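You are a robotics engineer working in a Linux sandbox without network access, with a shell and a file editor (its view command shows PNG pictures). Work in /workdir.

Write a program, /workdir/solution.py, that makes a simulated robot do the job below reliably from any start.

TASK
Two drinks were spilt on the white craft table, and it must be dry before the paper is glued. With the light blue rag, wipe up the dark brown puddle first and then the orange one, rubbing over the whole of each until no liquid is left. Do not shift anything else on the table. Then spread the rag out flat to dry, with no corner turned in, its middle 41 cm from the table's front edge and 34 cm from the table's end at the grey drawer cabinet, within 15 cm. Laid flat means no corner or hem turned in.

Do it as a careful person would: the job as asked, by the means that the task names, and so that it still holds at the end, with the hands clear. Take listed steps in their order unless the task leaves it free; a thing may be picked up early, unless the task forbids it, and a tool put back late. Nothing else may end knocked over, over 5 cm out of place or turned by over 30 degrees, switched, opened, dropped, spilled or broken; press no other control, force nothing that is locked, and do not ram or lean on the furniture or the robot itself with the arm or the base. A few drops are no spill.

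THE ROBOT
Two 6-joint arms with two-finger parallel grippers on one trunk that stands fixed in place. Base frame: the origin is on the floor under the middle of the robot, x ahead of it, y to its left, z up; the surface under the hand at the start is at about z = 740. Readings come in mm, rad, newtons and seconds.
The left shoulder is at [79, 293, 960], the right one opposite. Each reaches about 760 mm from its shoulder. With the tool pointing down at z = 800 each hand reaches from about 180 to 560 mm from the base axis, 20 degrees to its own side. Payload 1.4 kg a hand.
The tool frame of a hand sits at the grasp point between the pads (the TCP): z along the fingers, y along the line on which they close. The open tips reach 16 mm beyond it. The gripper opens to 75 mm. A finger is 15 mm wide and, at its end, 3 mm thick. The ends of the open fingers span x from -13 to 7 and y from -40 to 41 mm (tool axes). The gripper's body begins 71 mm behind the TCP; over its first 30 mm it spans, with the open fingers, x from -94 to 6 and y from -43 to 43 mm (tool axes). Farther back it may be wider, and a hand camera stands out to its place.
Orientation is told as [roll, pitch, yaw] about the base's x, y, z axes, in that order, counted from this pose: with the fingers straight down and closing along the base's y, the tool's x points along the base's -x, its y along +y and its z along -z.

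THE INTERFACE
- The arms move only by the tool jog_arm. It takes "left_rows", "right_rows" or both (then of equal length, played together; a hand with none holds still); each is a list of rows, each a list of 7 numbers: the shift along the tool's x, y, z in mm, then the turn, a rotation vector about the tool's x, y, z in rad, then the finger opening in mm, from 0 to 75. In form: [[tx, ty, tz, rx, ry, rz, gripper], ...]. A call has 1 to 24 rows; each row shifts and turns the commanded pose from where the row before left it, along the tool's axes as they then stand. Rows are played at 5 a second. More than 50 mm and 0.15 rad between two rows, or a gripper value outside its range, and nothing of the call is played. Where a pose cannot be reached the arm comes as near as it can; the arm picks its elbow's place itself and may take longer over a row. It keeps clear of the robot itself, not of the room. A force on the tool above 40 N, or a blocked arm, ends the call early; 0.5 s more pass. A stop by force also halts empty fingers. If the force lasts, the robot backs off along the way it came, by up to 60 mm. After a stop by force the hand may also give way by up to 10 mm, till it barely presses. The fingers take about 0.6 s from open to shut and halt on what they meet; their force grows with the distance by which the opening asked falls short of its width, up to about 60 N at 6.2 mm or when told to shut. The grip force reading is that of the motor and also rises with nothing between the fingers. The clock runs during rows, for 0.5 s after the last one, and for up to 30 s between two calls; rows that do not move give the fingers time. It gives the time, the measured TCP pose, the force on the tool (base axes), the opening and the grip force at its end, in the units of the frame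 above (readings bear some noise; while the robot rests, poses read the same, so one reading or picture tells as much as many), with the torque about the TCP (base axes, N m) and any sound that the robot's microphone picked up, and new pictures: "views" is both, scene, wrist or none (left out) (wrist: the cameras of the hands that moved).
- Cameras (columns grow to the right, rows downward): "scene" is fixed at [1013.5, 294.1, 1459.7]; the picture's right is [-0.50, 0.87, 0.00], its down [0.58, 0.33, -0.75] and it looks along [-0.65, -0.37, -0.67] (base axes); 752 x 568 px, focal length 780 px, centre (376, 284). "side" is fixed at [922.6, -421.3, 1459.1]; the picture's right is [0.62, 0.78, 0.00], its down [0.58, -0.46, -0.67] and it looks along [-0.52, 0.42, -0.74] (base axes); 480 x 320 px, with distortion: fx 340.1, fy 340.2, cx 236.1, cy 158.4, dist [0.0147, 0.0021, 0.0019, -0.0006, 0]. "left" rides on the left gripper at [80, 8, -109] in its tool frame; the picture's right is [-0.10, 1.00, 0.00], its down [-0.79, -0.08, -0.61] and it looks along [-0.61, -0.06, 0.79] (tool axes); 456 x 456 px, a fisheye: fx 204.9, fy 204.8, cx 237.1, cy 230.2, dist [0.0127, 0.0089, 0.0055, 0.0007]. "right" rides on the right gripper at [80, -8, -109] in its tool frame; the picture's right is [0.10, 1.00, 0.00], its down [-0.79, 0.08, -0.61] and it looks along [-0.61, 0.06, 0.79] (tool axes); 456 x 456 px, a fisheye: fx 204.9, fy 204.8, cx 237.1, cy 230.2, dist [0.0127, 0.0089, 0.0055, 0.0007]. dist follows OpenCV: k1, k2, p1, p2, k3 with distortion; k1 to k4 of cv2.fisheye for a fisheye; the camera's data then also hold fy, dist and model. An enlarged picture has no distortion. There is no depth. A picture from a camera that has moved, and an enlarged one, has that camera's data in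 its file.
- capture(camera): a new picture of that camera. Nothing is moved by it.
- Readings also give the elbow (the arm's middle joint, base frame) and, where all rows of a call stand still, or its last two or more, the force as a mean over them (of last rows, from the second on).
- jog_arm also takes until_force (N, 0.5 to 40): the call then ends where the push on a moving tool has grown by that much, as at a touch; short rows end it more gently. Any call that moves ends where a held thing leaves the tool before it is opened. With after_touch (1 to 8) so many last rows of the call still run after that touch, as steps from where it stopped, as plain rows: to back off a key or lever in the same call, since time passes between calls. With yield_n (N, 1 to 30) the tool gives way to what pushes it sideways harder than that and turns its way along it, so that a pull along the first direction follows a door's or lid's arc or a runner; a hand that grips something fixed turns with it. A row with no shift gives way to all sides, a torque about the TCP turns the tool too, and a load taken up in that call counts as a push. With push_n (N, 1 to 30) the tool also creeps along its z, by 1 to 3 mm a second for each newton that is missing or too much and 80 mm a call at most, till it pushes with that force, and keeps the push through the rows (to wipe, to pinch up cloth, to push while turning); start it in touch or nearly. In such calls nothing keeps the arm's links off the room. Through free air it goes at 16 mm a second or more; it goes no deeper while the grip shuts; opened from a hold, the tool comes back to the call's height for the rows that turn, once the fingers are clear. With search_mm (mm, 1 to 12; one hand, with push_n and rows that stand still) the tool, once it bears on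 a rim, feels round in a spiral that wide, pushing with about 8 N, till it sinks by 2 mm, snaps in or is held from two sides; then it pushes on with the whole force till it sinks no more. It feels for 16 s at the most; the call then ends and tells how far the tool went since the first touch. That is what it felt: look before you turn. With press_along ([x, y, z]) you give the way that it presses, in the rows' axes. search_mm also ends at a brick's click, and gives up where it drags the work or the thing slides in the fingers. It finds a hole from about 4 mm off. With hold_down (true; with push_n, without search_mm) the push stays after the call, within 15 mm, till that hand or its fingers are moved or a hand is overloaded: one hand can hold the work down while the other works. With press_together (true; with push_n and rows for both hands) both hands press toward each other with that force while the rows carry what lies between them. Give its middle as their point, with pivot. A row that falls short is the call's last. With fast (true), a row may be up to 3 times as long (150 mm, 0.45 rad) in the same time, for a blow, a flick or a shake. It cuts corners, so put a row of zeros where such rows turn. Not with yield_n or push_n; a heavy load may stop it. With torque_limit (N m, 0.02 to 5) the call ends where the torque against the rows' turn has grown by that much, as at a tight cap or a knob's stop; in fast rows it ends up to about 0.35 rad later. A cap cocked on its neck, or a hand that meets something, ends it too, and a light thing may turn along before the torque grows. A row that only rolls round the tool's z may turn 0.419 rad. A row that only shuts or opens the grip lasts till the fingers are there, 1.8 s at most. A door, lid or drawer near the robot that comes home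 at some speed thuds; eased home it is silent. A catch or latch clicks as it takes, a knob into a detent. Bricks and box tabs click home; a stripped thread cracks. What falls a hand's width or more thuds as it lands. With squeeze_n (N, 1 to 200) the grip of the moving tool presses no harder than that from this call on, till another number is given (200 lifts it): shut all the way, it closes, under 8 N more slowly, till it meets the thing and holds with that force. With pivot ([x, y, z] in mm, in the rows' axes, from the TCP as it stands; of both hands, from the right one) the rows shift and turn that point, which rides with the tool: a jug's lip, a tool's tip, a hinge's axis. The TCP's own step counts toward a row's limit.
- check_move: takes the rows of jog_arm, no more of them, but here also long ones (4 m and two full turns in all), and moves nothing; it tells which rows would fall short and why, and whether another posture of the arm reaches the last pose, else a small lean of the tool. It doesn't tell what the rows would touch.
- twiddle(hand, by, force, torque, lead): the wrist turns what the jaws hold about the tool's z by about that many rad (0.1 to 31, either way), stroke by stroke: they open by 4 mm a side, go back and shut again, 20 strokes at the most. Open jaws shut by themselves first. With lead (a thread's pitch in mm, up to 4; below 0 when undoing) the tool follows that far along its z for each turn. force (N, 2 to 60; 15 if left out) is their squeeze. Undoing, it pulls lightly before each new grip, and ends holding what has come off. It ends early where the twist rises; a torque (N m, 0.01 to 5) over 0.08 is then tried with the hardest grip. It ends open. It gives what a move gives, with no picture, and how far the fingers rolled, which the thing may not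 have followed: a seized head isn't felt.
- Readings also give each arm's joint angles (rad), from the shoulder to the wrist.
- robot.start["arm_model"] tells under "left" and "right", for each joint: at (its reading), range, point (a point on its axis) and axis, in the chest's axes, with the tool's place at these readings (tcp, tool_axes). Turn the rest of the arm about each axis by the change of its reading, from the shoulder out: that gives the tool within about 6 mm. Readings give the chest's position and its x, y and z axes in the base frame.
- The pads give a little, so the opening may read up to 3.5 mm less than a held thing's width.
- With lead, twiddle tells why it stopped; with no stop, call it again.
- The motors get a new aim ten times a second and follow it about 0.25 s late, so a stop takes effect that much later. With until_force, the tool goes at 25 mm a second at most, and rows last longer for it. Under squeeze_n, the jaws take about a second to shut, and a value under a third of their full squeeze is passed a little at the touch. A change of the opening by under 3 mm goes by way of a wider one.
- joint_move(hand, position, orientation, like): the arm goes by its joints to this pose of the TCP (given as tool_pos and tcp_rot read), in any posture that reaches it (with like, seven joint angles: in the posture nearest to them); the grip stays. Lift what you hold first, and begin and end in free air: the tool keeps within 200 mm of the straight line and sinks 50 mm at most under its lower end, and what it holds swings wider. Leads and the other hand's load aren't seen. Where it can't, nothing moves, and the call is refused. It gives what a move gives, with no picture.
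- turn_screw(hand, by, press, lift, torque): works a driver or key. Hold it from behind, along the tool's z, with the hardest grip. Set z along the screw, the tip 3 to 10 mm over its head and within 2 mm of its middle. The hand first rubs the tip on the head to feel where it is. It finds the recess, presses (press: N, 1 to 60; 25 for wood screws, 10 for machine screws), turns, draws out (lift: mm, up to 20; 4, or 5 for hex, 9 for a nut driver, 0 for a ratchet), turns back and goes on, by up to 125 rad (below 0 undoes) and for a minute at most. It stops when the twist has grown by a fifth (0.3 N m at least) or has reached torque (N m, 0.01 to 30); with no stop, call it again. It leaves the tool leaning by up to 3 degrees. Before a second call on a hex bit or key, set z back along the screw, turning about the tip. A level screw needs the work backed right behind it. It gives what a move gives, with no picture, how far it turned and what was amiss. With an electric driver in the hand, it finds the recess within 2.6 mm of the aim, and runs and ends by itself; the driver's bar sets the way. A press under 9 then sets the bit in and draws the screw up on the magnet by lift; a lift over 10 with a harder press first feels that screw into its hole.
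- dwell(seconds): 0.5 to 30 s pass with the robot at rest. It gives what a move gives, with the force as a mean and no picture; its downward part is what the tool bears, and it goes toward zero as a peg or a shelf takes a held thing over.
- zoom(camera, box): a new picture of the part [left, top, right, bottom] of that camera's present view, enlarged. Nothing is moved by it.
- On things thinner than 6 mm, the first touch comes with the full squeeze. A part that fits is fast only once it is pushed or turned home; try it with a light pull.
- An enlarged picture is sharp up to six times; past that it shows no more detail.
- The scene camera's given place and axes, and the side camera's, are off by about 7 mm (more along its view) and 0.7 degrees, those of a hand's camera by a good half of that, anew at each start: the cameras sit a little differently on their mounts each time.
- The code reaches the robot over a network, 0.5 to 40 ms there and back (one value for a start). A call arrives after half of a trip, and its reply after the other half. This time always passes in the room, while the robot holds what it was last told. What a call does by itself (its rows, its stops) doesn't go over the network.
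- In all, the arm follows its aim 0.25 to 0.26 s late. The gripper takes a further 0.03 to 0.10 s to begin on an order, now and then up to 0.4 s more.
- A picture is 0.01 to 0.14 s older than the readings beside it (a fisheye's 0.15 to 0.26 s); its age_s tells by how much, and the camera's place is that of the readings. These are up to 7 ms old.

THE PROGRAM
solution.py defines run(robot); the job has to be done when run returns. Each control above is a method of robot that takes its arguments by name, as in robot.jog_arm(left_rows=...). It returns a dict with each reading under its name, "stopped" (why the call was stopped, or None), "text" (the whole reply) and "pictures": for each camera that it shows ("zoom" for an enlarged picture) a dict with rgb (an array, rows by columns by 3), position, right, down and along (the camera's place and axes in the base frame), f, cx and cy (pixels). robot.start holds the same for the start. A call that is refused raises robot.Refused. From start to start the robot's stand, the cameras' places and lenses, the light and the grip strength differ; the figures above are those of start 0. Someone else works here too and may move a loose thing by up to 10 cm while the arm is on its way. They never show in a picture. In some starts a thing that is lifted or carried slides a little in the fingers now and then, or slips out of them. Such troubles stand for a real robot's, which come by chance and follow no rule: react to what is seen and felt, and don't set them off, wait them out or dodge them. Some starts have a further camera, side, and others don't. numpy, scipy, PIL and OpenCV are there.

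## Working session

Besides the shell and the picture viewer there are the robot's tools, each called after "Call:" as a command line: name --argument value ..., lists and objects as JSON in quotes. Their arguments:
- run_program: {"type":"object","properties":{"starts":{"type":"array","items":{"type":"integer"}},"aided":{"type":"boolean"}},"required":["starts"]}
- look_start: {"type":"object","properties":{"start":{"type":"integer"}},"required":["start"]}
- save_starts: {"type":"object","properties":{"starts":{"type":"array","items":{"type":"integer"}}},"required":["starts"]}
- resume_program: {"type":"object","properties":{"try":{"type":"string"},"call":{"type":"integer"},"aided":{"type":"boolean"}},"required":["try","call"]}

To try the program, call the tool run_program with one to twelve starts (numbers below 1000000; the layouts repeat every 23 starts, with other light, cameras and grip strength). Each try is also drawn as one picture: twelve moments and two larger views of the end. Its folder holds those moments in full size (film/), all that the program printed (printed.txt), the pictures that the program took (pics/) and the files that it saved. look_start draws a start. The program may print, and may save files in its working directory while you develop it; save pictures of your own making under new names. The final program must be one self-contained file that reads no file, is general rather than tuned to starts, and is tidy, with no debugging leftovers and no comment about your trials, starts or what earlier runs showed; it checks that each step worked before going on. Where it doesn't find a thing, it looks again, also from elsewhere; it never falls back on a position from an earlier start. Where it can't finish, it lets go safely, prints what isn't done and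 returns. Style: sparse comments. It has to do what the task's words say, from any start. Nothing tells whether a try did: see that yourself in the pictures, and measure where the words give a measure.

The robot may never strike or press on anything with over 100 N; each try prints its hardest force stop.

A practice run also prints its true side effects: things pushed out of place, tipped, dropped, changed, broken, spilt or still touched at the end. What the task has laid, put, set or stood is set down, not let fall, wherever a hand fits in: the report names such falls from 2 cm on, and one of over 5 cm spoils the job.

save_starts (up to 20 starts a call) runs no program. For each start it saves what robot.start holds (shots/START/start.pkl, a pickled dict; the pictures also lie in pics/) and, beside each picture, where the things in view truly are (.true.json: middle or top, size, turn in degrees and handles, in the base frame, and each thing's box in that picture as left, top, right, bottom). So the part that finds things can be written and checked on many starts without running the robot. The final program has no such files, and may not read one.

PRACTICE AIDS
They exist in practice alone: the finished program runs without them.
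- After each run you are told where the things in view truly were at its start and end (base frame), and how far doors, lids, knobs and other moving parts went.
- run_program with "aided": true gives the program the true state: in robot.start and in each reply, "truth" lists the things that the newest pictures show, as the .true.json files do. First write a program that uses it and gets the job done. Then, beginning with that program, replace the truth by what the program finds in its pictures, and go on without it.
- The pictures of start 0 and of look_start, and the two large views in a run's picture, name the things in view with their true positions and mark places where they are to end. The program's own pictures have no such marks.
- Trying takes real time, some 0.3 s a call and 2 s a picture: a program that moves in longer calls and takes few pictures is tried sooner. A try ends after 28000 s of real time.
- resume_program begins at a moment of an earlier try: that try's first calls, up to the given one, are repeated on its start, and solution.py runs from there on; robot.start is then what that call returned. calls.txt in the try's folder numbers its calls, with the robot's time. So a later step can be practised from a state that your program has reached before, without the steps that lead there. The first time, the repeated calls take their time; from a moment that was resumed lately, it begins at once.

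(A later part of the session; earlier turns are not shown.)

```bash
cd /workdir && cat dev/mk.sh && wc -l dev/*.py && cat dev/vision.py
```

```text
cd /workdir; cat dev/vision.py dev/job.py > dev/prog.py; cat dev/prog.py "$@" > solution.py
   57 dev/arm4.py
   44 dev/dbg.py
   32 dev/e1.py
   25 dev/e2.py
   60 dev/e3.py
   16 dev/e4.py
   22 dev/geo.py
  413 dev/job.py
   54 dev/lib.py
   10 dev/mont.py
  654 dev/prog.py
   25 dev/seg.py
   32 dev/stat.py
   27 dev/t1.py
   29 dev/t2.py
   11 dev/topm.py
  241 dev/vision.py
 1752 total
"""Wipe up two puddles with the rag, then leave the rag spread flat at its drying place.

The rag is never lifted. Two fingertips press it down just inside its leading hem and
draw it over the table, so the cloth stays in tension and does not ruck up.
Lengths are in mm and angles in rad, in the base frame.
"""
from dataclasses import dataclass

import cv2
import numpy as np
from scipy import ndimage
from scipy.spatial.transform import Rotation

TABLE_Z = 740.0
FROM_FRONT, FROM_END, PLACE_TOLERANCE = 410.0, 340.0, 150.0

CELL = 2.0
ORIGIN = np.array([0.0, -700.0])
MAP = ORIGIN + CELL * np.stack(np.mgrid[:450, :700], axis=-1)
AHEAD = (np.abs(MAP[..., 0] - 400) < 200) & (np.abs(MAP[..., 1]) < 300)
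TABLE, THING, HIDDEN = 1, 2, 3

TOOL_DOWN = np.diag([-1.0, 1.0, -1.0])
TIP = np.array([-3.0, 0.0, 16.0])  # between the fingertips, in the tool frame
OPENING = 64.0
PUSH_N = 3.0
HEM = 21.0  # the fingertips press this far inside the rag's outline
LAG = 12.0  # sliding fingertips trail their command by about this much
WEAVE = OPENING / 2 + LAG
HOVER_Z, LOOK_Z, PARK_Z = TABLE_Z + 55, TABLE_Z + 150, TABLE_Z + 260
MAX_TILT, MAX_TILT_INWARD = 0.55, 0.35  # a tilted wrist folds up when it is drawn backward


class Unfinished(Exception):
    """A step of the job could not be done."""


def norm(vector):
    return float(np.linalg.norm(vector))


def unit(vector):
    return vector / max(norm(vector), 1e-9)


def heading(angle):
    return np.array([np.cos(angle), np.sin(angle)])


def bearing(vector):
    return float(np.arctan2(vector[1], vector[0]))


def wrap(angle, period):
    return (angle + period / 2) % period - period / 2


def sample(layer, points):
    """Values of a map layer at points of the table."""
    cells = np.rint((np.asarray(points) - ORIGIN) / CELL).astype(int)
    cells = np.clip(cells, 0, np.array(layer.shape) - 1)
    return layer[cells[..., 0], cells[..., 1]]


def disc(centre, radius):
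    return np.linalg.norm(MAP - centre, axis=-1) < radius


def hull(points):
    mask = np.zeros(MAP.shape[:2], np.uint8)
    cells = np.rint((points - ORIGIN) / CELL).astype(np.int32)
    return cv2.fillConvexPoly(mask, cv2.convexHull(cells[:, ::-1].copy()), 1).astype(bool)


def depth_inside(mask):
    return CELL * cv2.distanceTransform(mask.astype(np.uint8), cv2.DIST_L2, 5)


def shrink(mask, by):
    return depth_inside(mask) > by


def grow(mask, by):
    return ~shrink(~mask, by)


def blobs(mask, smallest, largest):
    """The connected parts of a mask with an area between the two limits."""
    _, labels, stats, _ = cv2.connectedComponentsWithStats(mask.astype(np.uint8), connectivity=4)
    areas = stats[:, cv2.CC_STAT_AREA] * CELL ** 2
    return [labels == i for i in range(1, len(areas)) if smallest < areas[i] < largest]


def project(picture, points):
    """Pixel coordinates of points, and which of them lie in the picture."""
    offset = points - np.asarray(picture["position"])
    x, y, z = (offset @ np.asarray(picture[axis]) for axis in ("right", "down", "along"))
    off_axis = np.arctan2(np.hypot(x, y), z)
    if picture.get("model") == "fisheye":
        bent = off_axis * np.polyval([*picture["dist"][::-1], 1], off_axis ** 2)
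        u, v = np.array([x, y]) * bent / np.maximum(np.hypot(x, y), 1e-6)
    else:
        u, v = np.array([x, y]) / np.maximum(z, 1)
        k1, k2, p1, p2, k3 = picture.get("dist", [0] * 5)
        r2 = u * u + v * v
        gain = np.polyval([k3, k2, k1, 1], r2)
        u, v = (u * gain + 2 * p1 * u * v + p2 * (r2 + 2 * u * u),
                v * gain + 2 * p2 * u * v + p1 * (r2 + 2 * v * v))
    column = picture["cx"] + picture["f"] * u - 0.5
    row = picture["cy"] + picture.get("fy", picture["f"]) * v - 0.5
    height, width = picture["rgb"].shape[:2]
    seen = (off_axis < 1.1) & (column >= 0) & (column <= width - 1) & (row >= 0) & (row <= height - 1)
    return np.where(seen, column, 0).astype(np.float32), np.where(seen, row, 0).astype(np.float32), seen


@dataclass
class Rag:
    """The rectangle around the cloth, the cloth itself on the map, and whether all of it was in sight."""
    corners: np.ndarray
    mask: np.ndarray
    whole: bool

    @property
    def centre(self):
        return self.corners.mean(axis=0)

    @property
    def sides(self):
        return self.corners - np.roll(self.corners, 1, axis=0)

    def at(self, centre):
        return Rag(self.corners + centre - self.centre, self.mask, self.whole)

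    def extent(self, way):
        return float(((self.corners - self.centre) @ way).max())


@dataclass(eq=False)
class Puddle:
    name: str
    centre: np.ndarray
    radius: float


class View:
    """A picture redrawn as a map of the table top, with colours relative to the table's white."""

    def __init__(self, picture):
        column, row, self.seen = project(picture, np.dstack([MAP, np.full(MAP.shape[:2], TABLE_Z + 3)]))
        rgb = cv2.remap(picture["rgb"], column, row, cv2.INTER_LINEAR).astype(np.float32)
        rgb = cv2.GaussianBlur(rgb, (0, 0), 0.7) + 3
        ahead = rgb[AHEAD & self.seen] if (AHEAD & self.seen).any() else rgb.reshape(-1, 3)
        rgb /= np.median(ahead[ahead.sum(1) >= np.percentile(ahead.sum(1), 70)], axis=0)
        soft = cv2.GaussianBlur(rgb, (0, 0), 0.8)
        self.warm = np.log(soft[..., 0] / soft[..., 2])
        self.green = np.log(soft[..., 1] / soft[..., 2])
        self.light = soft.mean(axis=-1) * self.seen
        self.blue = (self.warm < -0.1) & (self.green < -0.035) & (self.light > 0.3)

        # Sure patches of each kind spread out as far as the sharpest edge between them.
        daylight = cv2.morphologyEx(np.minimum(self.light, 1), cv2.MORPH_CLOSE, np.ones((101, 101), np.uint8))
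        neutral = (np.abs(self.warm) < 0.06) & (np.abs(self.green) < 0.04)
        self.white = neutral & (self.light > 0.87 * np.maximum(daylight, 0.75))
        coloured = ((self.warm < -0.085) | (self.warm > 0.17)) & (self.light > 0.33) | (self.warm > 0.45)
        seeds = np.zeros(self.seen.shape, np.int32)
        seeds[shrink(self.white, 3)] = TABLE
        seeds[shrink(self.light < 0.3, 3)] = HIDDEN
        seeds[shrink(coloured, 3)] = THING
        seeds[~self.seen] = HIDDEN
        cv2.watershed(np.clip(255 + 100 * np.log(rgb / 1.2), 0, 255).astype(np.uint8), seeds)
        self.table = seeds == TABLE
        self.things = seeds == THING
        self.hidden = seeds == HIDDEN

    def rag(self, near=None):
        """The light blue cloth; near the place where it is expected it may be stained all over."""
        best, best_score = None, 0
        for core in blobs(shrink(self.things, 5), 4000, 45000):
            mask = ndimage.binary_fill_holes(grow(core, 12) & self.things)
            points = MAP[mask]
            expected = near is not None and norm(points.mean(axis=0) - near) < 70
            score = len(points) * (self.blue[mask].mean() + expected)
            rim = grow(mask, 8) & ~grow(mask, 3)
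            pale = np.median(self.light[mask]) > 0.33 and np.median(self.warm[mask]) > -0.3
            if score < max(best_score, 0.1 * len(points)) or not pale or self.table[rim].mean() < 0.4:
                continue

            # The hems that border on bare table give the cloth's direction.
            slope = np.gradient(cv2.GaussianBlur(mask.astype(np.float32), (0, 0), 2.5))
            outward = (slope[0] + 1j * slope[1])[rim & ~grow(self.hidden, 8)]
            angle = np.angle(np.sum(outward ** 4)) / 4
            axes = np.array([heading(angle), heading(angle + np.pi / 2)])
            low, high = np.percentile(points @ axes.T, [0.3, 99.7], axis=0)
            if max(high - low) < 2.2 * min(high - low):
                corners = np.array([low, [high[0], low[1]], high, [low[0], high[1]]]) @ axes
                cloth = mask | (hull(points) & ~self.table)
                best, best_score = Rag(corners, cloth, bool(self.hidden[rim].mean() < 0.02)), score
        return best

    def puddles(self):
        """Warm-coloured patches lying free on the table, told apart by how dark they are."""
        found = []
        liquid = self.warm > 0.3
        for mask in blobs(ndimage.binary_fill_holes(shrink(grow(liquid, 6), 6)), 600, 12000):
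            warm, green, light = (np.median(layer[mask & liquid]) for layer in (self.warm, self.green, self.light))
            points = MAP[mask]
            centre, radius = cv2.minEnclosingCircle(points.astype(np.float32))
            compact = len(points) * CELL ** 2 > 0.3 * np.pi * radius ** 2
            free = self.table[grow(mask, 20) & ~grow(mask, 8)].mean() > 0.85
            if compact and free and warm > 0.4 and 0.33 < green / warm < 0.72 and light < 0.68:
                found.append(Puddle("brown" if light < 0.42 else "orange", np.array(centre), radius))
        return found

    def edge(self, outward):
        """The table's edge that faces about that way, as (visible length, normal, distance from the origin)."""
        points = MAP[shrink(self.seen, 14)]

        def beyond(layer, distance):
            return sample(layer, points + distance * outward)

        points = points[beyond(self.light, -6) > 1.15 * beyond(self.light, 6)]
        points = points[beyond(self.table, -8) & (beyond(self.light, -8) > 0.45)]
        for distance in range(30, 240, 30):
            points = points[~beyond(self.white, distance) | (beyond(self.light, distance) < 0.85)]
        best = (0.0, outward, 0.0)
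        for turn in np.radians(np.arange(-20, 20.1, 0.5)):
            normal = heading(bearing(outward) + turn)
            counts, limits = np.histogram(points @ normal, bins=1200, range=(-1200, 1200))
            lengths = ndimage.uniform_filter1d(counts * CELL, 7)
            if lengths.max() > best[0]:
                best = (lengths.max(), normal, limits[lengths.argmax()] + CELL / 2)
        return best

    def liquid(self, puddle, rag):
        """Area of liquid left about a puddle's place, and its tint against the table around; None if out of sight."""
        bare = ~self.hidden if rag is None else ~self.hidden & ~grow(rag.mask, 8)
        place, wide = disc(puddle.centre, puddle.radius), disc(puddle.centre, puddle.radius + 40)
        if bare[place].mean() < 0.9:
            return None
        tint = self.warm - np.median(self.warm[wide & ~place & bare])
        return (tint[wide & bare] > 0.22).sum() * CELL ** 2, float(np.median(tint[place & bare]))
```

```bash
cd /workdir && cat dev/job.py && cat dev/dbg.py
```

```text
def frame(pose):
    """TCP position and tool axes of a pose (fingertip x, y, z, roll, pitch, yaw)."""
    axes = Rotation.from_euler("xyz", pose[3:]).as_matrix() @ TOOL_DOWN
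    return pose[:3] - axes @ TIP, axes


class Arm:
    def __init__(self, robot, hand):
        self.robot, self.hand, self.reading = robot, hand, robot.start
        model = robot.start["arm_model"][hand]
        joints = np.array(model["point"])
        self.base = joints[0, :2] + robot.start["chest position"][:2]
        self.shoulder = np.array([norm(joints[1, :2] - joints[0, :2]), joints[1, 2] + robot.start["chest position"][2]])
        self.length = norm(joints[3] - joints[1]) + norm(joints[4] - joints[3])
        self.wrist = TOOL_DOWN @ (np.array(model["tool_axes"]) @ (joints[4] - model["tcp"]) - TIP)
        self.aim = self.pose()
        self.parked = False

    def pose(self):
        angles = np.array(self.reading[f"{self.hand}_tcp_rot"], float)
        axes = Rotation.from_euler("xyz", angles).as_matrix() @ TOOL_DOWN
        return np.concatenate([self.reading[f"{self.hand}_tool_pos"] + axes @ TIP, angles])

    def tilt_for(self, point, yaw, height=HOVER_Z):
        """The least outward tilt of the fingers with which they reach a point."""
        tilts = np.arange(0, MAX_TILT + 0.01, 0.025)
        ahead = self.wrist[0] * np.cos(tilts) - self.wrist[2] * np.sin(tilts)
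        up = self.wrist[0] * np.sin(tilts) + self.wrist[2] * np.cos(tilts)
        out = np.linalg.norm(point - self.base + ahead[:, None] * heading(yaw), axis=1)
        fits = np.hypot(out - self.shoulder[0], height + up - self.shoulder[1]) < 0.96 * self.length
        return float(tilts[fits.argmax()]) if fits.any() else np.inf

    def follow(self, poses, pressing=False):
        """Play the steps between successive poses; False if the robot stopped early."""
        frames = [frame(pose) for pose in poses]
        rows = [[*(axes.T @ (end - start)).tolist(), *Rotation.from_matrix(axes.T @ turned).as_rotvec().tolist(), OPENING]
                for (start, axes), (end, turned) in zip(frames, frames[1:])]
        self.parked = False
        for first in range(0, len(rows), 24):
            options = {"push_n": PUSH_N, "press_along": (-frames[first][1][2]).tolist()} if pressing else {}
            self.reading = self.robot.jog_arm(**{f"{self.hand}_rows": rows[first:first + 24]}, **options)
            if self.reading["stopped"]:
                self.aim = self.pose()
                return False
        self.aim = np.concatenate([self.pose()[:3], poses[-1][3:]])
        return True

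    def move(self, point, height, yaw, tilt, step=40.0):
        goal = np.array([*point, height, 0, -tilt, yaw])
        for _ in range(3):
            way = goal - self.pose()
            count = int(max(norm(way[:3]) / step, np.abs(way[3:]).sum() / 0.14)) + 1
            self.follow(np.linspace(self.pose(), goal, count + 1))
            if norm(goal[:3] - self.pose()[:3]) < 15:
                return
        raise Unfinished(f"the {self.hand} hand is held up on its way")

    def lift(self):
        height = HOVER_Z + 20 - self.aim[2]
        if height > 15:
            self.follow(np.linspace(self.aim, self.aim + [0, 0, height, 0, 0, 0], 6))

    def park(self):
        if not self.parked:
            self.lift()
            self.move(self.base * [1, 0.9] + [270, 0], PARK_Z, -0.5 * np.sign(self.base[1]), 0.3)
            self.parked = True

    def look_at(self, point):
        """Hold the hand's camera above a point, as near as the arm gets."""
        yaw = bearing(point - self.base)
        while self.tilt_for(point, yaw, LOOK_Z) > 0.45:
            point = point - 10 * heading(yaw)
        self.lift()
        self.move(point, LOOK_Z, yaw, max(0.25, self.tilt_for(point, yaw, LOOK_Z)))

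    def press(self, point, yaw):
        """Set the fingertips down; False if they come to rest on something else than the table."""
        self.move(point, TABLE_Z + 20, yaw, min(self.tilt_for(point, yaw), MAX_TILT), step=15)
        for _ in range(4):
            height = self.aim[2]
            self.follow([self.aim] * 5, pressing=True)
            if height - self.aim[2] < 4 and self.aim[2] < TABLE_Z + 15:
                return True
        return False

    def slide(self, points):
        """Draw the pressing fingertips through points of the table."""
        yaw, poses = self.aim[5], [self.aim]
        for point in points:
            count = int(norm(point - poses[-1][:2]) / 18) + 1
            for spot in np.linspace(poses[-1][:2], point, count + 1)[1:]:
                pitch = np.clip(-min(self.tilt_for(spot, yaw), MAX_TILT), poses[-1][4] - 0.1, poses[-1][4] + 0.1)
                poses.append(np.array([*spot, self.aim[2], 0, pitch, yaw]))
        return self.follow(poses, pressing=True)


@dataclass
class Stroke:
    arm: Arm
    yaw: float
    grip: np.ndarray
    shift: np.ndarray
    effort: float

    def tips(self):
        return self.grip + np.outer([-1, 1], heading(self.yaw + np.pi / 2)) * (OPENING / 2 + 2)


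def agreed(points, within):
    """Indices of the largest group of points that lie close together."""
    groups = [[i for i, other in enumerate(points) if norm(other - point) < within] for point in points]
    return max(groups, key=len, default=[])


class Job:
    def __init__(self, robot):
        self.robot = robot
        self.arms = [Arm(robot, hand) for hand in ("left", "right")]
        self.fixed_cameras = [name for name in robot.start["pictures"] if name in ("scene", "side")]
        self.rag = None
        self.flat_area = None
        self.place = None
        self.puddles, self.wet = [], []
        self.on_table = np.ones(MAP.shape[:2], bool)
        self.free = np.zeros(MAP.shape[:2], bool)

    def view(self, camera):
        return View(self.robot.capture(camera=camera)["pictures"][camera])

    def use(self, arm):
        for other in self.arms:
            if other is not arm:
                other.park()
        return arm

    def look_at(self, point):
        arm = self.use(min(self.arms, key=lambda arm: norm(point - arm.base) + 80 * arm.parked))
        arm.look_at(point)
        return self.view(arm.hand)

    def search_views(self):
        """Ever more views of the table: first with the hands out of the way, then from above its parts."""
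        self.use(None)
        yield [self.view(camera) for camera in self.fixed_cameras + [arm.hand for arm in self.arms]]
        for arm in self.arms:
            for point in arm.base * [1, 0.5] + np.array([[400, 0], [200, 0]]):
                yield [self.look_at(point)]

    def survey(self):
        """Find the puddles, the drying place, the rag and the free part of the table."""
        pictures = self.robot.start["pictures"]
        views = [View(pictures[camera]) for camera in self.fixed_cameras + [arm.hand for arm in self.arms]]
        more = self.search_views()
        while not (self.find_puddles(views) and self.find_place(views)):
            views += next(more, None) or self.give_up("the puddles or the table's edges were not found")
        self.wet = list(self.puddles)
        self.find_rag(views)
        rags = [rag for rag in (view.rag(self.rag.centre) for view in views[:len(self.fixed_cameras)]) if rag and rag.whole]
        self.flat_area = np.median([rag.mask.sum() for rag in rags + [self.rag]])
        self.update_free(views)

    @staticmethod
    def give_up(reason):
        raise Unfinished(reason)

    def find_puddles(self, views):
        seen = [puddle for view in views for puddle in view.puddles()]
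        self.puddles = []
        for name in ("brown", "orange"):
            alike = [puddle for puddle in seen if puddle.name == name]
            group = [alike[i] for i in agreed([puddle.centre for puddle in alike], 60)]
            if len(group) < 2:
                return False
            self.puddles.append(Puddle(name, np.median([puddle.centre for puddle in group], axis=0),
                                       np.median([puddle.radius for puddle in group])))
        return True

    def find_place(self, views):
        """Measure from the front edge and from the end by the cabinet, the only end within the map."""
        middle = np.mean([puddle.centre for puddle in self.puddles], axis=0)
        edges = []
        for outward in np.array([[-1.0, 0], [0, 1.0]]):
            lines = [(normal, distance - normal @ middle)
                     for length, normal, distance in (view.edge(outward) for view in views) if length > 200]
            group = [lines[i] for i in agreed([gap for _, gap in lines], 40)]
            if len(group) < 2:
                return False
            normal = unit(np.median([normal for normal, _ in group], axis=0))
            edges.append((normal, np.median([gap for _, gap in group]) + normal @ middle))
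        normals, distances = (np.array(part) for part in zip(*edges))
        self.place = np.linalg.solve(normals, distances - [FROM_FRONT, FROM_END])
        self.on_table = (MAP @ normals.T < distances + 20).all(axis=-1)
        return True

    def find_rag(self, views=()):
        """Spot the rag in any view, then take its outline from close above."""
        near = None if self.rag is None else self.rag.centre
        more = self.search_views()
        while views is not None:
            for rag in [view.rag(near) for view in views]:
                if rag and sample(self.on_table, rag.centre):
                    rag = self.look_at(rag.centre).rag(rag.centre)
                    if rag:
                        self.rag = rag
                        return
            views = next(more, None)
        raise Unfinished("the rag was not found")

    def update_free(self, views):
        seen = np.any([shrink(~view.hidden, 15) for view in views], axis=0)
        bare = np.any([shrink(view.table, 15) for view in views], axis=0)
        covered = [grow(view.rag(self.rag.centre).mask, 25) for view in views if view.rag(self.rag.centre)]
        covered += [disc(puddle.centre, puddle.radius + 50) for puddle in self.puddles]
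        free = np.where(seen, bare, self.free) | np.any(covered, axis=0)
        self.free = shrink(grow(free, 18), 18) & self.on_table

    def blocked(self, wiping=None):
        puddles = [disc(puddle.centre, puddle.radius + 15) for puddle in self.wet if puddle is not wiping]
        return np.any([~self.free, *puddles], axis=0) & ~grow(hull(self.rag.corners), 15)

    def plan(self, rag, goal, blocked, weave=0.0):
        """The easiest way for one hand to draw the rag straight to the goal, or None."""
        shift = goal - rag.centre
        way = unit(shift)
        strokes = []
        for side in rag.sides:
            along = unit(side)
            normal = np.array([along[1], -along[0]])
            if normal @ way < 0.6:
                continue
            slack = max(rag.extent(along) - HEM - OPENING / 2 - 6, 0)
            grip = rag.centre + normal * (rag.extent(normal) - HEM) + along * slack * np.clip(2 * way @ along, -1, 1)
            for arm in self.arms:
                outward = [bearing(point - arm.base) for point in (grip, grip + shift)]
                yaw = np.mean(outward) + wrap(bearing(normal) - np.mean(outward), np.pi)
                tilts = [arm.tilt_for(point, yaw) for point in (grip, grip + shift)]
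                limit = MAX_TILT if heading(yaw) @ way > 0 else MAX_TILT_INWARD
                if max(tilts) <= limit + 0.01 and np.abs(yaw - np.array(outward)).max() < 1.85:
                    effort = sum(tilts) + (1 - normal @ way) + 0.05 * arm.parked
                    strokes.append(Stroke(arm, yaw, grip, shift, effort))
        across = weave * np.array([-way[1], way[0]])
        moves = (0 * shift, shift, shift / 2 + across, shift / 2 - across, shift + across, shift - across)
        if not strokes or blocked[hull(np.vstack([rag.corners + move for move in moves]))].any():
            return None
        return min(strokes, key=lambda stroke: stroke.effort)

    def take_hold(self, goal, blocked, weave):
        """Press the fingertips on the rag's leading hem; None if the rag was not where it was last seen."""
        stroke = self.plan(self.rag, goal, blocked, weave)
        if stroke is None:
            return None
        arm, expected = self.use(stroke.arm), self.rag
        arm.move(stroke.grip, HOVER_Z, stroke.yaw, arm.tilt_for(stroke.grip, stroke.yaw))
        rag = self.view(arm.hand).rag(expected.centre)
        if rag is None or norm(rag.centre - expected.centre) > 35:
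            self.find_rag([self.view(arm.hand)])
            return None

        offset = stroke.grip - expected.centre
        stroke.yaw += wrap(bearing(rag.sides[0]) - stroke.yaw, np.pi / 2)
        normal = heading(stroke.yaw) * np.sign(heading(stroke.yaw) @ offset)
        stroke.grip = rag.centre + offset + normal * (rag.extent(normal) - HEM - normal @ offset)
        depth = depth_inside(rag.mask)
        while sample(depth, stroke.tips()).min() < HEM - 3 and norm(stroke.grip - rag.centre) > 10:
            stroke.grip = stroke.grip + 2 * unit(rag.centre - stroke.grip)
        stroke.shift = goal - rag.centre

        if arm.press(stroke.grip, stroke.yaw):
            held = self.view(arm.hand).rag(rag.centre)
            if held and sample(grow(held.mask, 4), stroke.tips()).all():
                return stroke
        arm.lift()
        self.find_rag([self.view(arm.hand)])
        return None

    def draw(self, goal, wiping=None, weave=0.0):
        """One stroke of the rag, weaving over the puddle if asked; True if the rag came along."""
        stroke = self.take_hold(goal, self.blocked(wiping), weave)
        if stroke is None:
            return False
        way = unit(stroke.shift)
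        points = []
        if weave:
            reach = wiping.radius + 6
            for count, distance in enumerate(np.arange(-reach, reach + 1, 12)):
                points.append(wiping.centre + distance * way + (-1) ** count * weave * np.array([-way[1], way[0]]))
        stroke.arm.slide(points + [stroke.grip + stroke.shift + LAG * way])
        stroke.arm.lift()
        rag = self.view(stroke.arm.hand).rag(goal)
        if rag and norm(rag.centre - goal) < 45:
            self.rag = rag
        else:
            self.rag = self.rag.at(goal)
            self.find_rag([self.view(stroke.arm.hand)])
        return norm(self.rag.centre - goal) < 45

    def route(self, goals, wiping):
        """The next stop on the way to the first goal that one stroke, or else two, can reach."""
        blocked, start = self.blocked(wiping), self.rag.centre
        for goal in goals:
            if self.plan(self.rag, goal, blocked):
                return goal, True
        stops = MAP[::15, ::15][shrink(~blocked, 70)[::15, ::15]]
        stops = [stop for stop in stops if norm(stop - start) > 40 and self.plan(self.rag, stop, blocked)]
        for goal in goals:
            for stop in sorted(stops, key=lambda stop: norm(stop - start) + norm(goal - stop)):
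                if norm(goal - stop) > 40 and self.plan(self.rag.at(stop), goal, blocked):
                    return stop, False
        raise Unfinished("there is no free way for the rag")

    def bring(self, goals, wiping=None):
        """Draw the rag to one of the goals, the earlier the better."""
        for _ in range(8):
            if norm(goals[0] - self.rag.centre) < 20:
                return
            stop, last = self.route(goals, wiping)
            if self.draw(stop, wiping) and last:
                return
        raise Unfinished("the rag does not follow the fingers")

    def run_up(self, puddle):
        """Where the strokes over a puddle start and end."""
        blocked, options = self.blocked(puddle), []
        for way in (heading(bearing(self.rag.sides[0]) + turn) for turn in np.arange(16) * np.pi / 8):
            start = puddle.centre - way * (puddle.radius + self.rag.extent(way) + 35)
            for overshoot in (40, 25, 10):
                end = puddle.centre + way * (puddle.radius + overshoot + HEM - self.rag.extent(way))
                there = self.plan(self.rag.at(start), end, blocked, WEAVE)
                back = there and self.plan(self.rag.at(end), start, blocked)
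                if back:
                    cost = there.effort + back.effort + (norm(start - self.rag.centre) - 4 * overshoot) / 500
                    options.append((cost, start, end))
        if not options:
            raise Unfinished(f"there is no room to wipe over the {puddle.name} puddle")
        return min(options, key=lambda option: option[0])[1:]

    def inspect(self, puddle):
        """Area of liquid and tint of the damp mark that are left of a puddle."""
        views = [self.look_at(puddle.centre)] + [self.view(camera) for camera in self.fixed_cameras]
        self.update_free(views)
        found = [view.liquid(puddle, view.rag(self.rag.centre)) for view in views]
        if not any(found):
            raise Unfinished(f"the place of the {puddle.name} puddle cannot be seen")
        return np.max([result for result in found if result], axis=0)

    def wipe(self, puddle):
        """Take up the liquid in a straight stroke, then rub over the whole place until none is left."""
        start, end = self.run_up(puddle)
        self.bring([start])
        strokes = 0
        for _ in range(7):
            if self.draw(end, puddle, WEAVE if strokes else 0.0):
                strokes += 1
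            else:
                start, end = self.run_up(puddle)
            self.bring([start], puddle)
            if strokes >= 2 and self.inspect(puddle)[0] < 20:
                self.wet.remove(puddle)
                return
        raise Unfinished(f"some of the {puddle.name} puddle is left")

    def is_flat(self):
        """Whether the rag shows its full area and all four corners."""
        self.use(None)
        rags = [rag for rag in (self.view(camera).rag(self.rag.centre) for camera in self.fixed_cameras) if rag and rag.whole]
        if not rags:
            self.find_rag([self.look_at(self.rag.centre)])
            rags = [self.rag]
        area = np.mean([rag.mask.sum() for rag in rags]) / self.flat_area
        gap = np.mean([sample(depth_inside(~rag.mask), rag.corners).max() for rag in rags])
        return area > 0.92 and gap < 16

    def smooth(self):
        """Draw the rag by its other hems in turn, which pulls out ridges and unrolls a tucked-in hem."""
        inward = min((unit(side) for side in self.rag.sides), key=lambda way: way[0])
        across = np.array([-inward[1], inward[0]])
        for shift in (190 * inward, 120 * across, -150 * across):
            for share in (1.0, 0.7, 0.4):
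                goal = self.rag.centre + share * shift
                if self.plan(self.rag, goal, self.blocked()):
                    self.draw(goal)
                    break

    def spread(self):
        offsets = MAP[::5, ::5].reshape(-1, 2) - MAP[225, 350]
        goals = self.place + np.array(sorted((offset for offset in offsets if norm(offset) < 100), key=norm))
        for attempt in range(4):
            if attempt:
                self.smooth()
            self.bring(goals)
            if self.is_flat() and norm(self.rag.centre - self.place) < 0.8 * PLACE_TOLERANCE:
                return
        raise Unfinished("the rag does not lie flat at its place")


def run(robot):
    job = Job(robot)
    try:
        job.survey()
        for puddle in job.puddles:
            job.wipe(puddle)
        job.spread()
        print("Both puddles are wiped up and the rag lies flat at its place.")
    except (Unfinished, robot.Refused) as problem:
        print(f"Not done: {problem}.")
    for arm in job.arms:
        try:
            arm.park()
        except (Unfinished, robot.Refused) as problem:
            print(f"Not done: {problem}.")


# ---- debug wrappers (dev only)
import functools, time, traceback
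_log=open('log.txt','w'); _state={}
def log(*a): print(*a,file=_log,flush=True)
def _f(v):
    if isinstance(v,np.ndarray): return str(v.round(0).astype(int).tolist()) if v.size<9 else '..'
    if isinstance(v,Rag): return f"Rag c={v.centre.round()} s={np.linalg.norm(v.sides,axis=1)[:2].round()} a={np.degrees(wrap(bearing(v.sides[0]),np.pi/2)):.0f} A={v.mask.sum()*4/100:.0f} gap={sample(depth_inside(~v.mask), v.corners).max():.0f} {'W' if v.whole else ''}"
    if isinstance(v,Stroke): return f"{v.arm.hand} yaw={v.yaw:.2f} grip={v.grip.round()} shift={v.shift.round()} e={v.effort:.2f}"
    if isinstance(v,Puddle): return v.name
    if isinstance(v,(list,tuple)): return '['+','.join(_f(x) for x in v[:3])+']'
    if isinstance(v,View): return 'view'
    if isinstance(v,float): return f'{v:.3g}'
    return str(v)
def _wrap(cls,name,after=None):
    fn=getattr(cls,name)
    @functools.wraps(fn)
    def w(self,*a,**k):
        r=fn(self,*a,**k)
        log(f"{_state.get('t',0):6.1f} {name}({','.join(_f(x) for x in a)}) -> {_f(r)}", after(self) if after else '')
        return r
    setattr(cls,name,w)
for _n in('draw','find_rag'): _wrap(Job,_n,lambda s:_f(s.rag))
for _n in('take_hold','run_up','is_flat','smooth'): _wrap(Job,_n)
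_wrap(View,'liquid')
_wrap(Job,'survey',lambda s:f"place={s.place.round()} {[(p.name,p.centre.round(),round(p.radius)) for p in s.puddles]} flat={s.flat_area*4/100:.0f}")
_wrap(Arm,'slide',lambda s:f"pose={s.pose()[:3].round()} {s.pose()[3:].round(2)}")
class _Robot:
    def __init__(s,r): s._r=r; s.start=r.start; s.Refused=r.Refused
    def __getattr__(s,n):
        fn=getattr(s._r,n)
        def w(**k):
            r=fn(**k); _state['t']=r.get('clock',_state.get('t',0))
            if r.get('stopped'): log('STOPPED',r['stopped'][:150])
            if 'out of reach' in r['text']: log('REACH',[x for x in r['text'].split('\n') if 'out of reach' in x][0][:170])
            for t in r.get('truth') or []:
                if 'rag' in t['name'] and n=='capture':
                    k=np.array(t['corners']); m=f"          true {t['centre']} top {t['top_z']} sides {np.linalg.norm(k-np.roll(k,1,0),axis=1).round()} z {k[:,2]}"
                    if m!=_state.get('m'): log(m); _state['m']=m
            return r
        return w
_run=run
def run(robot): _run(_Robot(robot))
```

```bash
cd /workdir && sh dev/mk.sh dev/dbg.py && ls runs
```

```text
003_start1
004_start17
005_start17
009_start3
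009_start7
010_start0
010_start20
010_start3
010_start7
```

Call:
run_program --starts '[0,1,2,5]' --aided true

```text
start 0: the program ran to its end; ended at 110 s after 103 calls; force stops 0; side effects: rag was laid on the spill, not wiped over it; picture: runs/011_start0/film.png
truly, at the start (base frame, mm): blue rag middle [539.0, 216.0, 743.0]; left of the table top [585.0, -30.0, 740.0], turned -90.0 degrees; pine shelf block middle [712.0, 225.0, 749.0], turned -94.0 degrees
truly, at the end (base frame, mm): blue rag middle [511.0, 216.0, 743.0]; left of the table top [585.0, -30.0, 740.0], turned -90.0 degrees; decoupage glue lid middle [533.0, -552.0, 832.0], turned -110.0 degrees; decoupage glue jar middle [533.0, -552.0, 788.0], turned -110.0 degrees
Not done: the rag does not follow the fingers.

start 1: the program ran to its end; ended at 189 s after 145 calls; force stops 0; side effects: none; picture: runs/011_start1/film.png
truly, at the start (base frame, mm): blue rag middle [489.0, 266.0, 743.0]; left of the table top [535.0, 20.0, 740.0], turned -90.0 degrees; pine shelf block middle [662.0, 275.0, 749.0], turned -94.0 degrees
truly, at the end (base frame, mm): blue rag middle [385.0, 58.0, 743.0]; left of the table top [535.0, 20.0, 740.0], turned -90.0 degrees; decoupage glue lid middle [483.0, -502.0, 832.0], turned -110.0 degrees; decoupage glue jar middle [483.0, -502.0, 788.0], turned -110.0 degrees; long gingham paper middle [639.0, -382.0, 745.0]; pine shelf block middle [662.0, 275.0, 749.0], turned -94.0 degrees
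Not done: some of the orange puddle is left.

start 2: the program ran to its end; ended at 28 s after 25 calls; force stops 0; side effects: none; picture: runs/011_start2/film.png
truly, at the start (base frame, mm): blue rag middle [489.0, 216.0, 743.0]; left of the table top [535.0, -30.0, 740.0], turned -90.0 degrees
truly, at the end (base frame, mm): blue rag middle [489.0, 216.0, 743.0]; left of the table top [535.0, -30.0, 740.0], turned -90.0 degrees; decoupage glue lid middle [483.0, -552.0, 832.0], turned -110.0 degrees; decoupage glue jar middle [483.0, -552.0, 788.0], turned -110.0 degrees; pine shelf block middle [662.0, 225.0, 749.0], turned -94.0 degrees; long gingham paper middle [639.0, -431.0, 745.0]
Not done: there is no free way for the rag.

start 5: the program ran to its end; ended at 229 s after 195 calls; force stops 0; side effects: none; picture: runs/011_start5/film.png
truly, at the start (base frame, mm): blue rag middle [489.0, 216.0, 743.0]; left of the table top [535.0, -30.0, 740.0], turned -90.0 degrees; pine shelf block middle [662.0, 225.0, 749.0], turned -94.0 degrees; decoupage glue lid middle [483.0, -552.0, 832.0], turned -110.0 degrees; long gingham paper middle [639.0, -432.0, 745.0]; decoupage glue jar middle [483.0, -552.0, 788.0], turned -110.0 degrees
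truly, at the end (base frame, mm): blue rag middle [351.0, -23.0, 743.0]; left of the table top [535.0, -30.0, 740.0], turned -90.0 degrees; decoupage glue lid middle [483.0, -552.0, 832.0], turned -110.0 degrees; decoupage glue jar middle [483.0, -552.0, 788.0], turned -110.0 degrees; pine shelf block middle [662.0, 225.0, 749.0], turned -94.0 degrees; long gingham paper middle [639.0, -432.0, 745.0]
Not done: the rag does not follow the fingers.
```

```bash
cd /workdir; for s in 0 2; do echo == $s; cut -c1-220 runs/011_start$s/log.txt; done
```

```text
== 0
          true [539.0, 216.0, 743.0] top 746.0 sides [146. 147. 147. 147.] z [746. 743. 743. 743.]
   5.7 find_rag([view,view,view]) -> None Rag c=[540. 211.] s=[156. 156.] a=4 A=244 gap=8 W
   5.7 survey() -> None place=[584. -34.] [('brown', array([368.,  22.]), 38), ('orange', array([ 405., -159.]), 32)] flat=241
   5.7 run_up(brown) -> [[422, 189],[369, 25]] 
          true [539.0, 216.0, 743.0] top 746.0 sides [146. 147. 147. 147.] z [746. 743. 743. 744.]
          true [534.0, 216.0, 743.0] top 746.0 sides [147. 147. 147. 148.] z [746. 743. 743. 743.]
  19.7 find_rag([view]) -> None Rag c=[541. 209.] s=[159. 159.] a=4 A=253 gap=8 W
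  19.7 take_hold([422, 189],..,0) -> None 
  19.7 draw([422, 189],None) -> False Rag c=[541. 209.] s=[159. 159.] a=4 A=253 gap=8 W
          true [534.0, 216.0, 743.0] top 746.0 sides [147. 147. 147. 147.] z [746. 743. 743. 744.]
          true [530.0, 216.0, 743.0] top 746.0 sides [146. 147. 147. 148.] z [746. 743. 743. 743.]
  31.9 find_rag([view]) -> None Rag c=[534. 210.] s=[157. 157.] a=3 A=248 gap=8 W
  31.9 take_hold([422, 189],..,0) -> None 
  31.9 draw([422, 189],None) -> False Rag c=[534. 210.] s=[157. 157.] a=3 A=248 gap=8 W
          true [527.0, 216.0, 743.0] top 746.0 sides [147. 147. 148. 148.] z [746. 743. 743. 743.]
  44.8 find_rag([view]) -> None Rag c=[533. 209.] s=[157. 158.] a=3 A=248 gap=9 W
  44.8 take_hold([422, 189],..,0) -> None 
  44.8 draw([422, 189],None) -> False Rag c=[533. 209.] s=[157. 158.] a=3 A=248 gap=9 W
          true [527.0, 216.0, 743.0] top 746.0 sides [146. 147. 148. 148.] z [746. 743. 743. 743.]
          true [524.0, 216.0, 743.0] top 746.0 sides [147. 147. 148. 148.] z [746. 743. 743. 743.]
  57.1 find_rag([view]) -> None Rag c=[527. 209.] s=[157. 158.] a=2 A=247 gap=9 W
  57.1 take_hold([422, 189],..,0) -> None 
  57.1 draw([422, 189],None) -> False Rag c=[527. 209.] s=[157. 158.] a=2 A=247 gap=9 W
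          true [521.0, 216.0, 743.0] top 746.0 sides [147. 147. 147. 148.] z [746. 743. 743. 743.]
  70.0 find_rag([view]) -> None Rag c=[526. 210.] s=[158. 158.] a=2 A=250 gap=10 W
  70.0 take_hold([422, 189],..,0) -> None 
  70.0 draw([422, 189],None) -> False Rag c=[526. 210.] s=[158. 158.] a=2 A=250 gap=10 W
          true [521.0, 216.0, 743.0] top 747.0 sides [146. 147. 147. 147.] z [746. 743. 743. 744.]
          true [518.0, 217.0, 743.0] top 746.0 sides [147. 148. 147. 148.] z [746. 743. 743. 743.]
  82.5 find_rag([view]) -> None Rag c=[523. 210.] s=[158. 158.] a=2 A=249 gap=10 W
  82.5 take_hold([422, 189],..,0) -> None 
  82.5 draw([422, 189],None) -> False Rag c=[523. 210.] s=[158. 158.] a=2 A=249 gap=10 W
          true [518.0, 216.0, 743.0] top 746.0 sides [147. 148. 147. 147.] z [746. 743. 743. 744.]
          true [514.0, 216.0, 743.0] top 746.0 sides [147. 148. 147. 148.] z [746. 743. 743. 743.]
  95.6 find_rag([view]) -> None Rag c=[515. 209.] s=[157. 156.] a=1 A=245 gap=10 W
  95.6 take_hold([422, 189],..,0) -> None 
  95.6 draw([422, 189],None) -> False Rag c=[515. 209.] s=[157. 156.] a=1 A=245 gap=10 W
          true [514.0, 216.0, 743.0] top 746.0 sides [147. 148. 147. 148.] z [746. 743. 743. 744.]
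          true [511.0, 216.0, 743.0] top 746.0 sides [146. 147. 147. 147.] z [746. 743. 743. 743.]
 108.2 find_rag([view]) -> None Rag c=[518. 209.] s=[159. 159.] a=1 A=252 gap=10 W
 108.2 take_hold([422, 189],..,0) -> None 
 108.2 draw([422, 189],None) -> False Rag c=[518. 209.] s=[159. 159.] a=1 A=252 gap=10 W
== 2
          true [489.0, 216.0, 743.0] top 746.0 sides [146. 147. 147. 147.] z [746. 743. 743. 743.]
   6.1 find_rag([view,view,view]) -> None Rag c=[499. 212.] s=[153. 154.] a=4 A=236 gap=8 W
   6.1 survey() -> None place=[566. -32.] [('brown', array([306.,  26.]), 39), ('orange', array([ 347., -150.]), 33)] flat=236
   6.1 run_up(brown) -> [[295, 176],[308, 3]] 
  13.3 find_rag([view]) -> None Rag c=[493. 208.] s=[154. 157.] a=4 A=244 gap=8 W
  13.3 take_hold([295, 176],..,0) -> None 
  13.3 draw([295, 176],None) -> False Rag c=[493. 208.] s=[154. 157.] a=4 A=244 gap=8 W
  17.7 find_rag([view]) -> None Rag c=[491. 208.] s=[153. 155.] a=5 A=240 gap=7 W
  17.7 take_hold([295, 176],..,0) -> None 
  17.7 draw([295, 176],None) -> False Rag c=[491. 208.] s=[153. 155.] a=5 A=240 gap=7 W
  21.8 find_rag([view]) -> None Rag c=[491. 209.] s=[154. 156.] a=5 A=242 gap=8 W
  21.8 take_hold([295, 176],..,0) -> None 
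  21.8 draw([295, 176],None) -> False Rag c=[491. 209.] s=[154. 156.] a=5 A=242 gap=8 W
  25.8 find_rag([view]) -> None Rag c=[826. -87.] s=[151. 179.] a=-29 A=207 gap=40 W
  25.8 take_hold([295, 176],..,0) -> None 
  25.8 draw([295, 176],None) -> False Rag c=[826. -87.] s=[151. 179.] a=-29 A=207 gap=40 W
```

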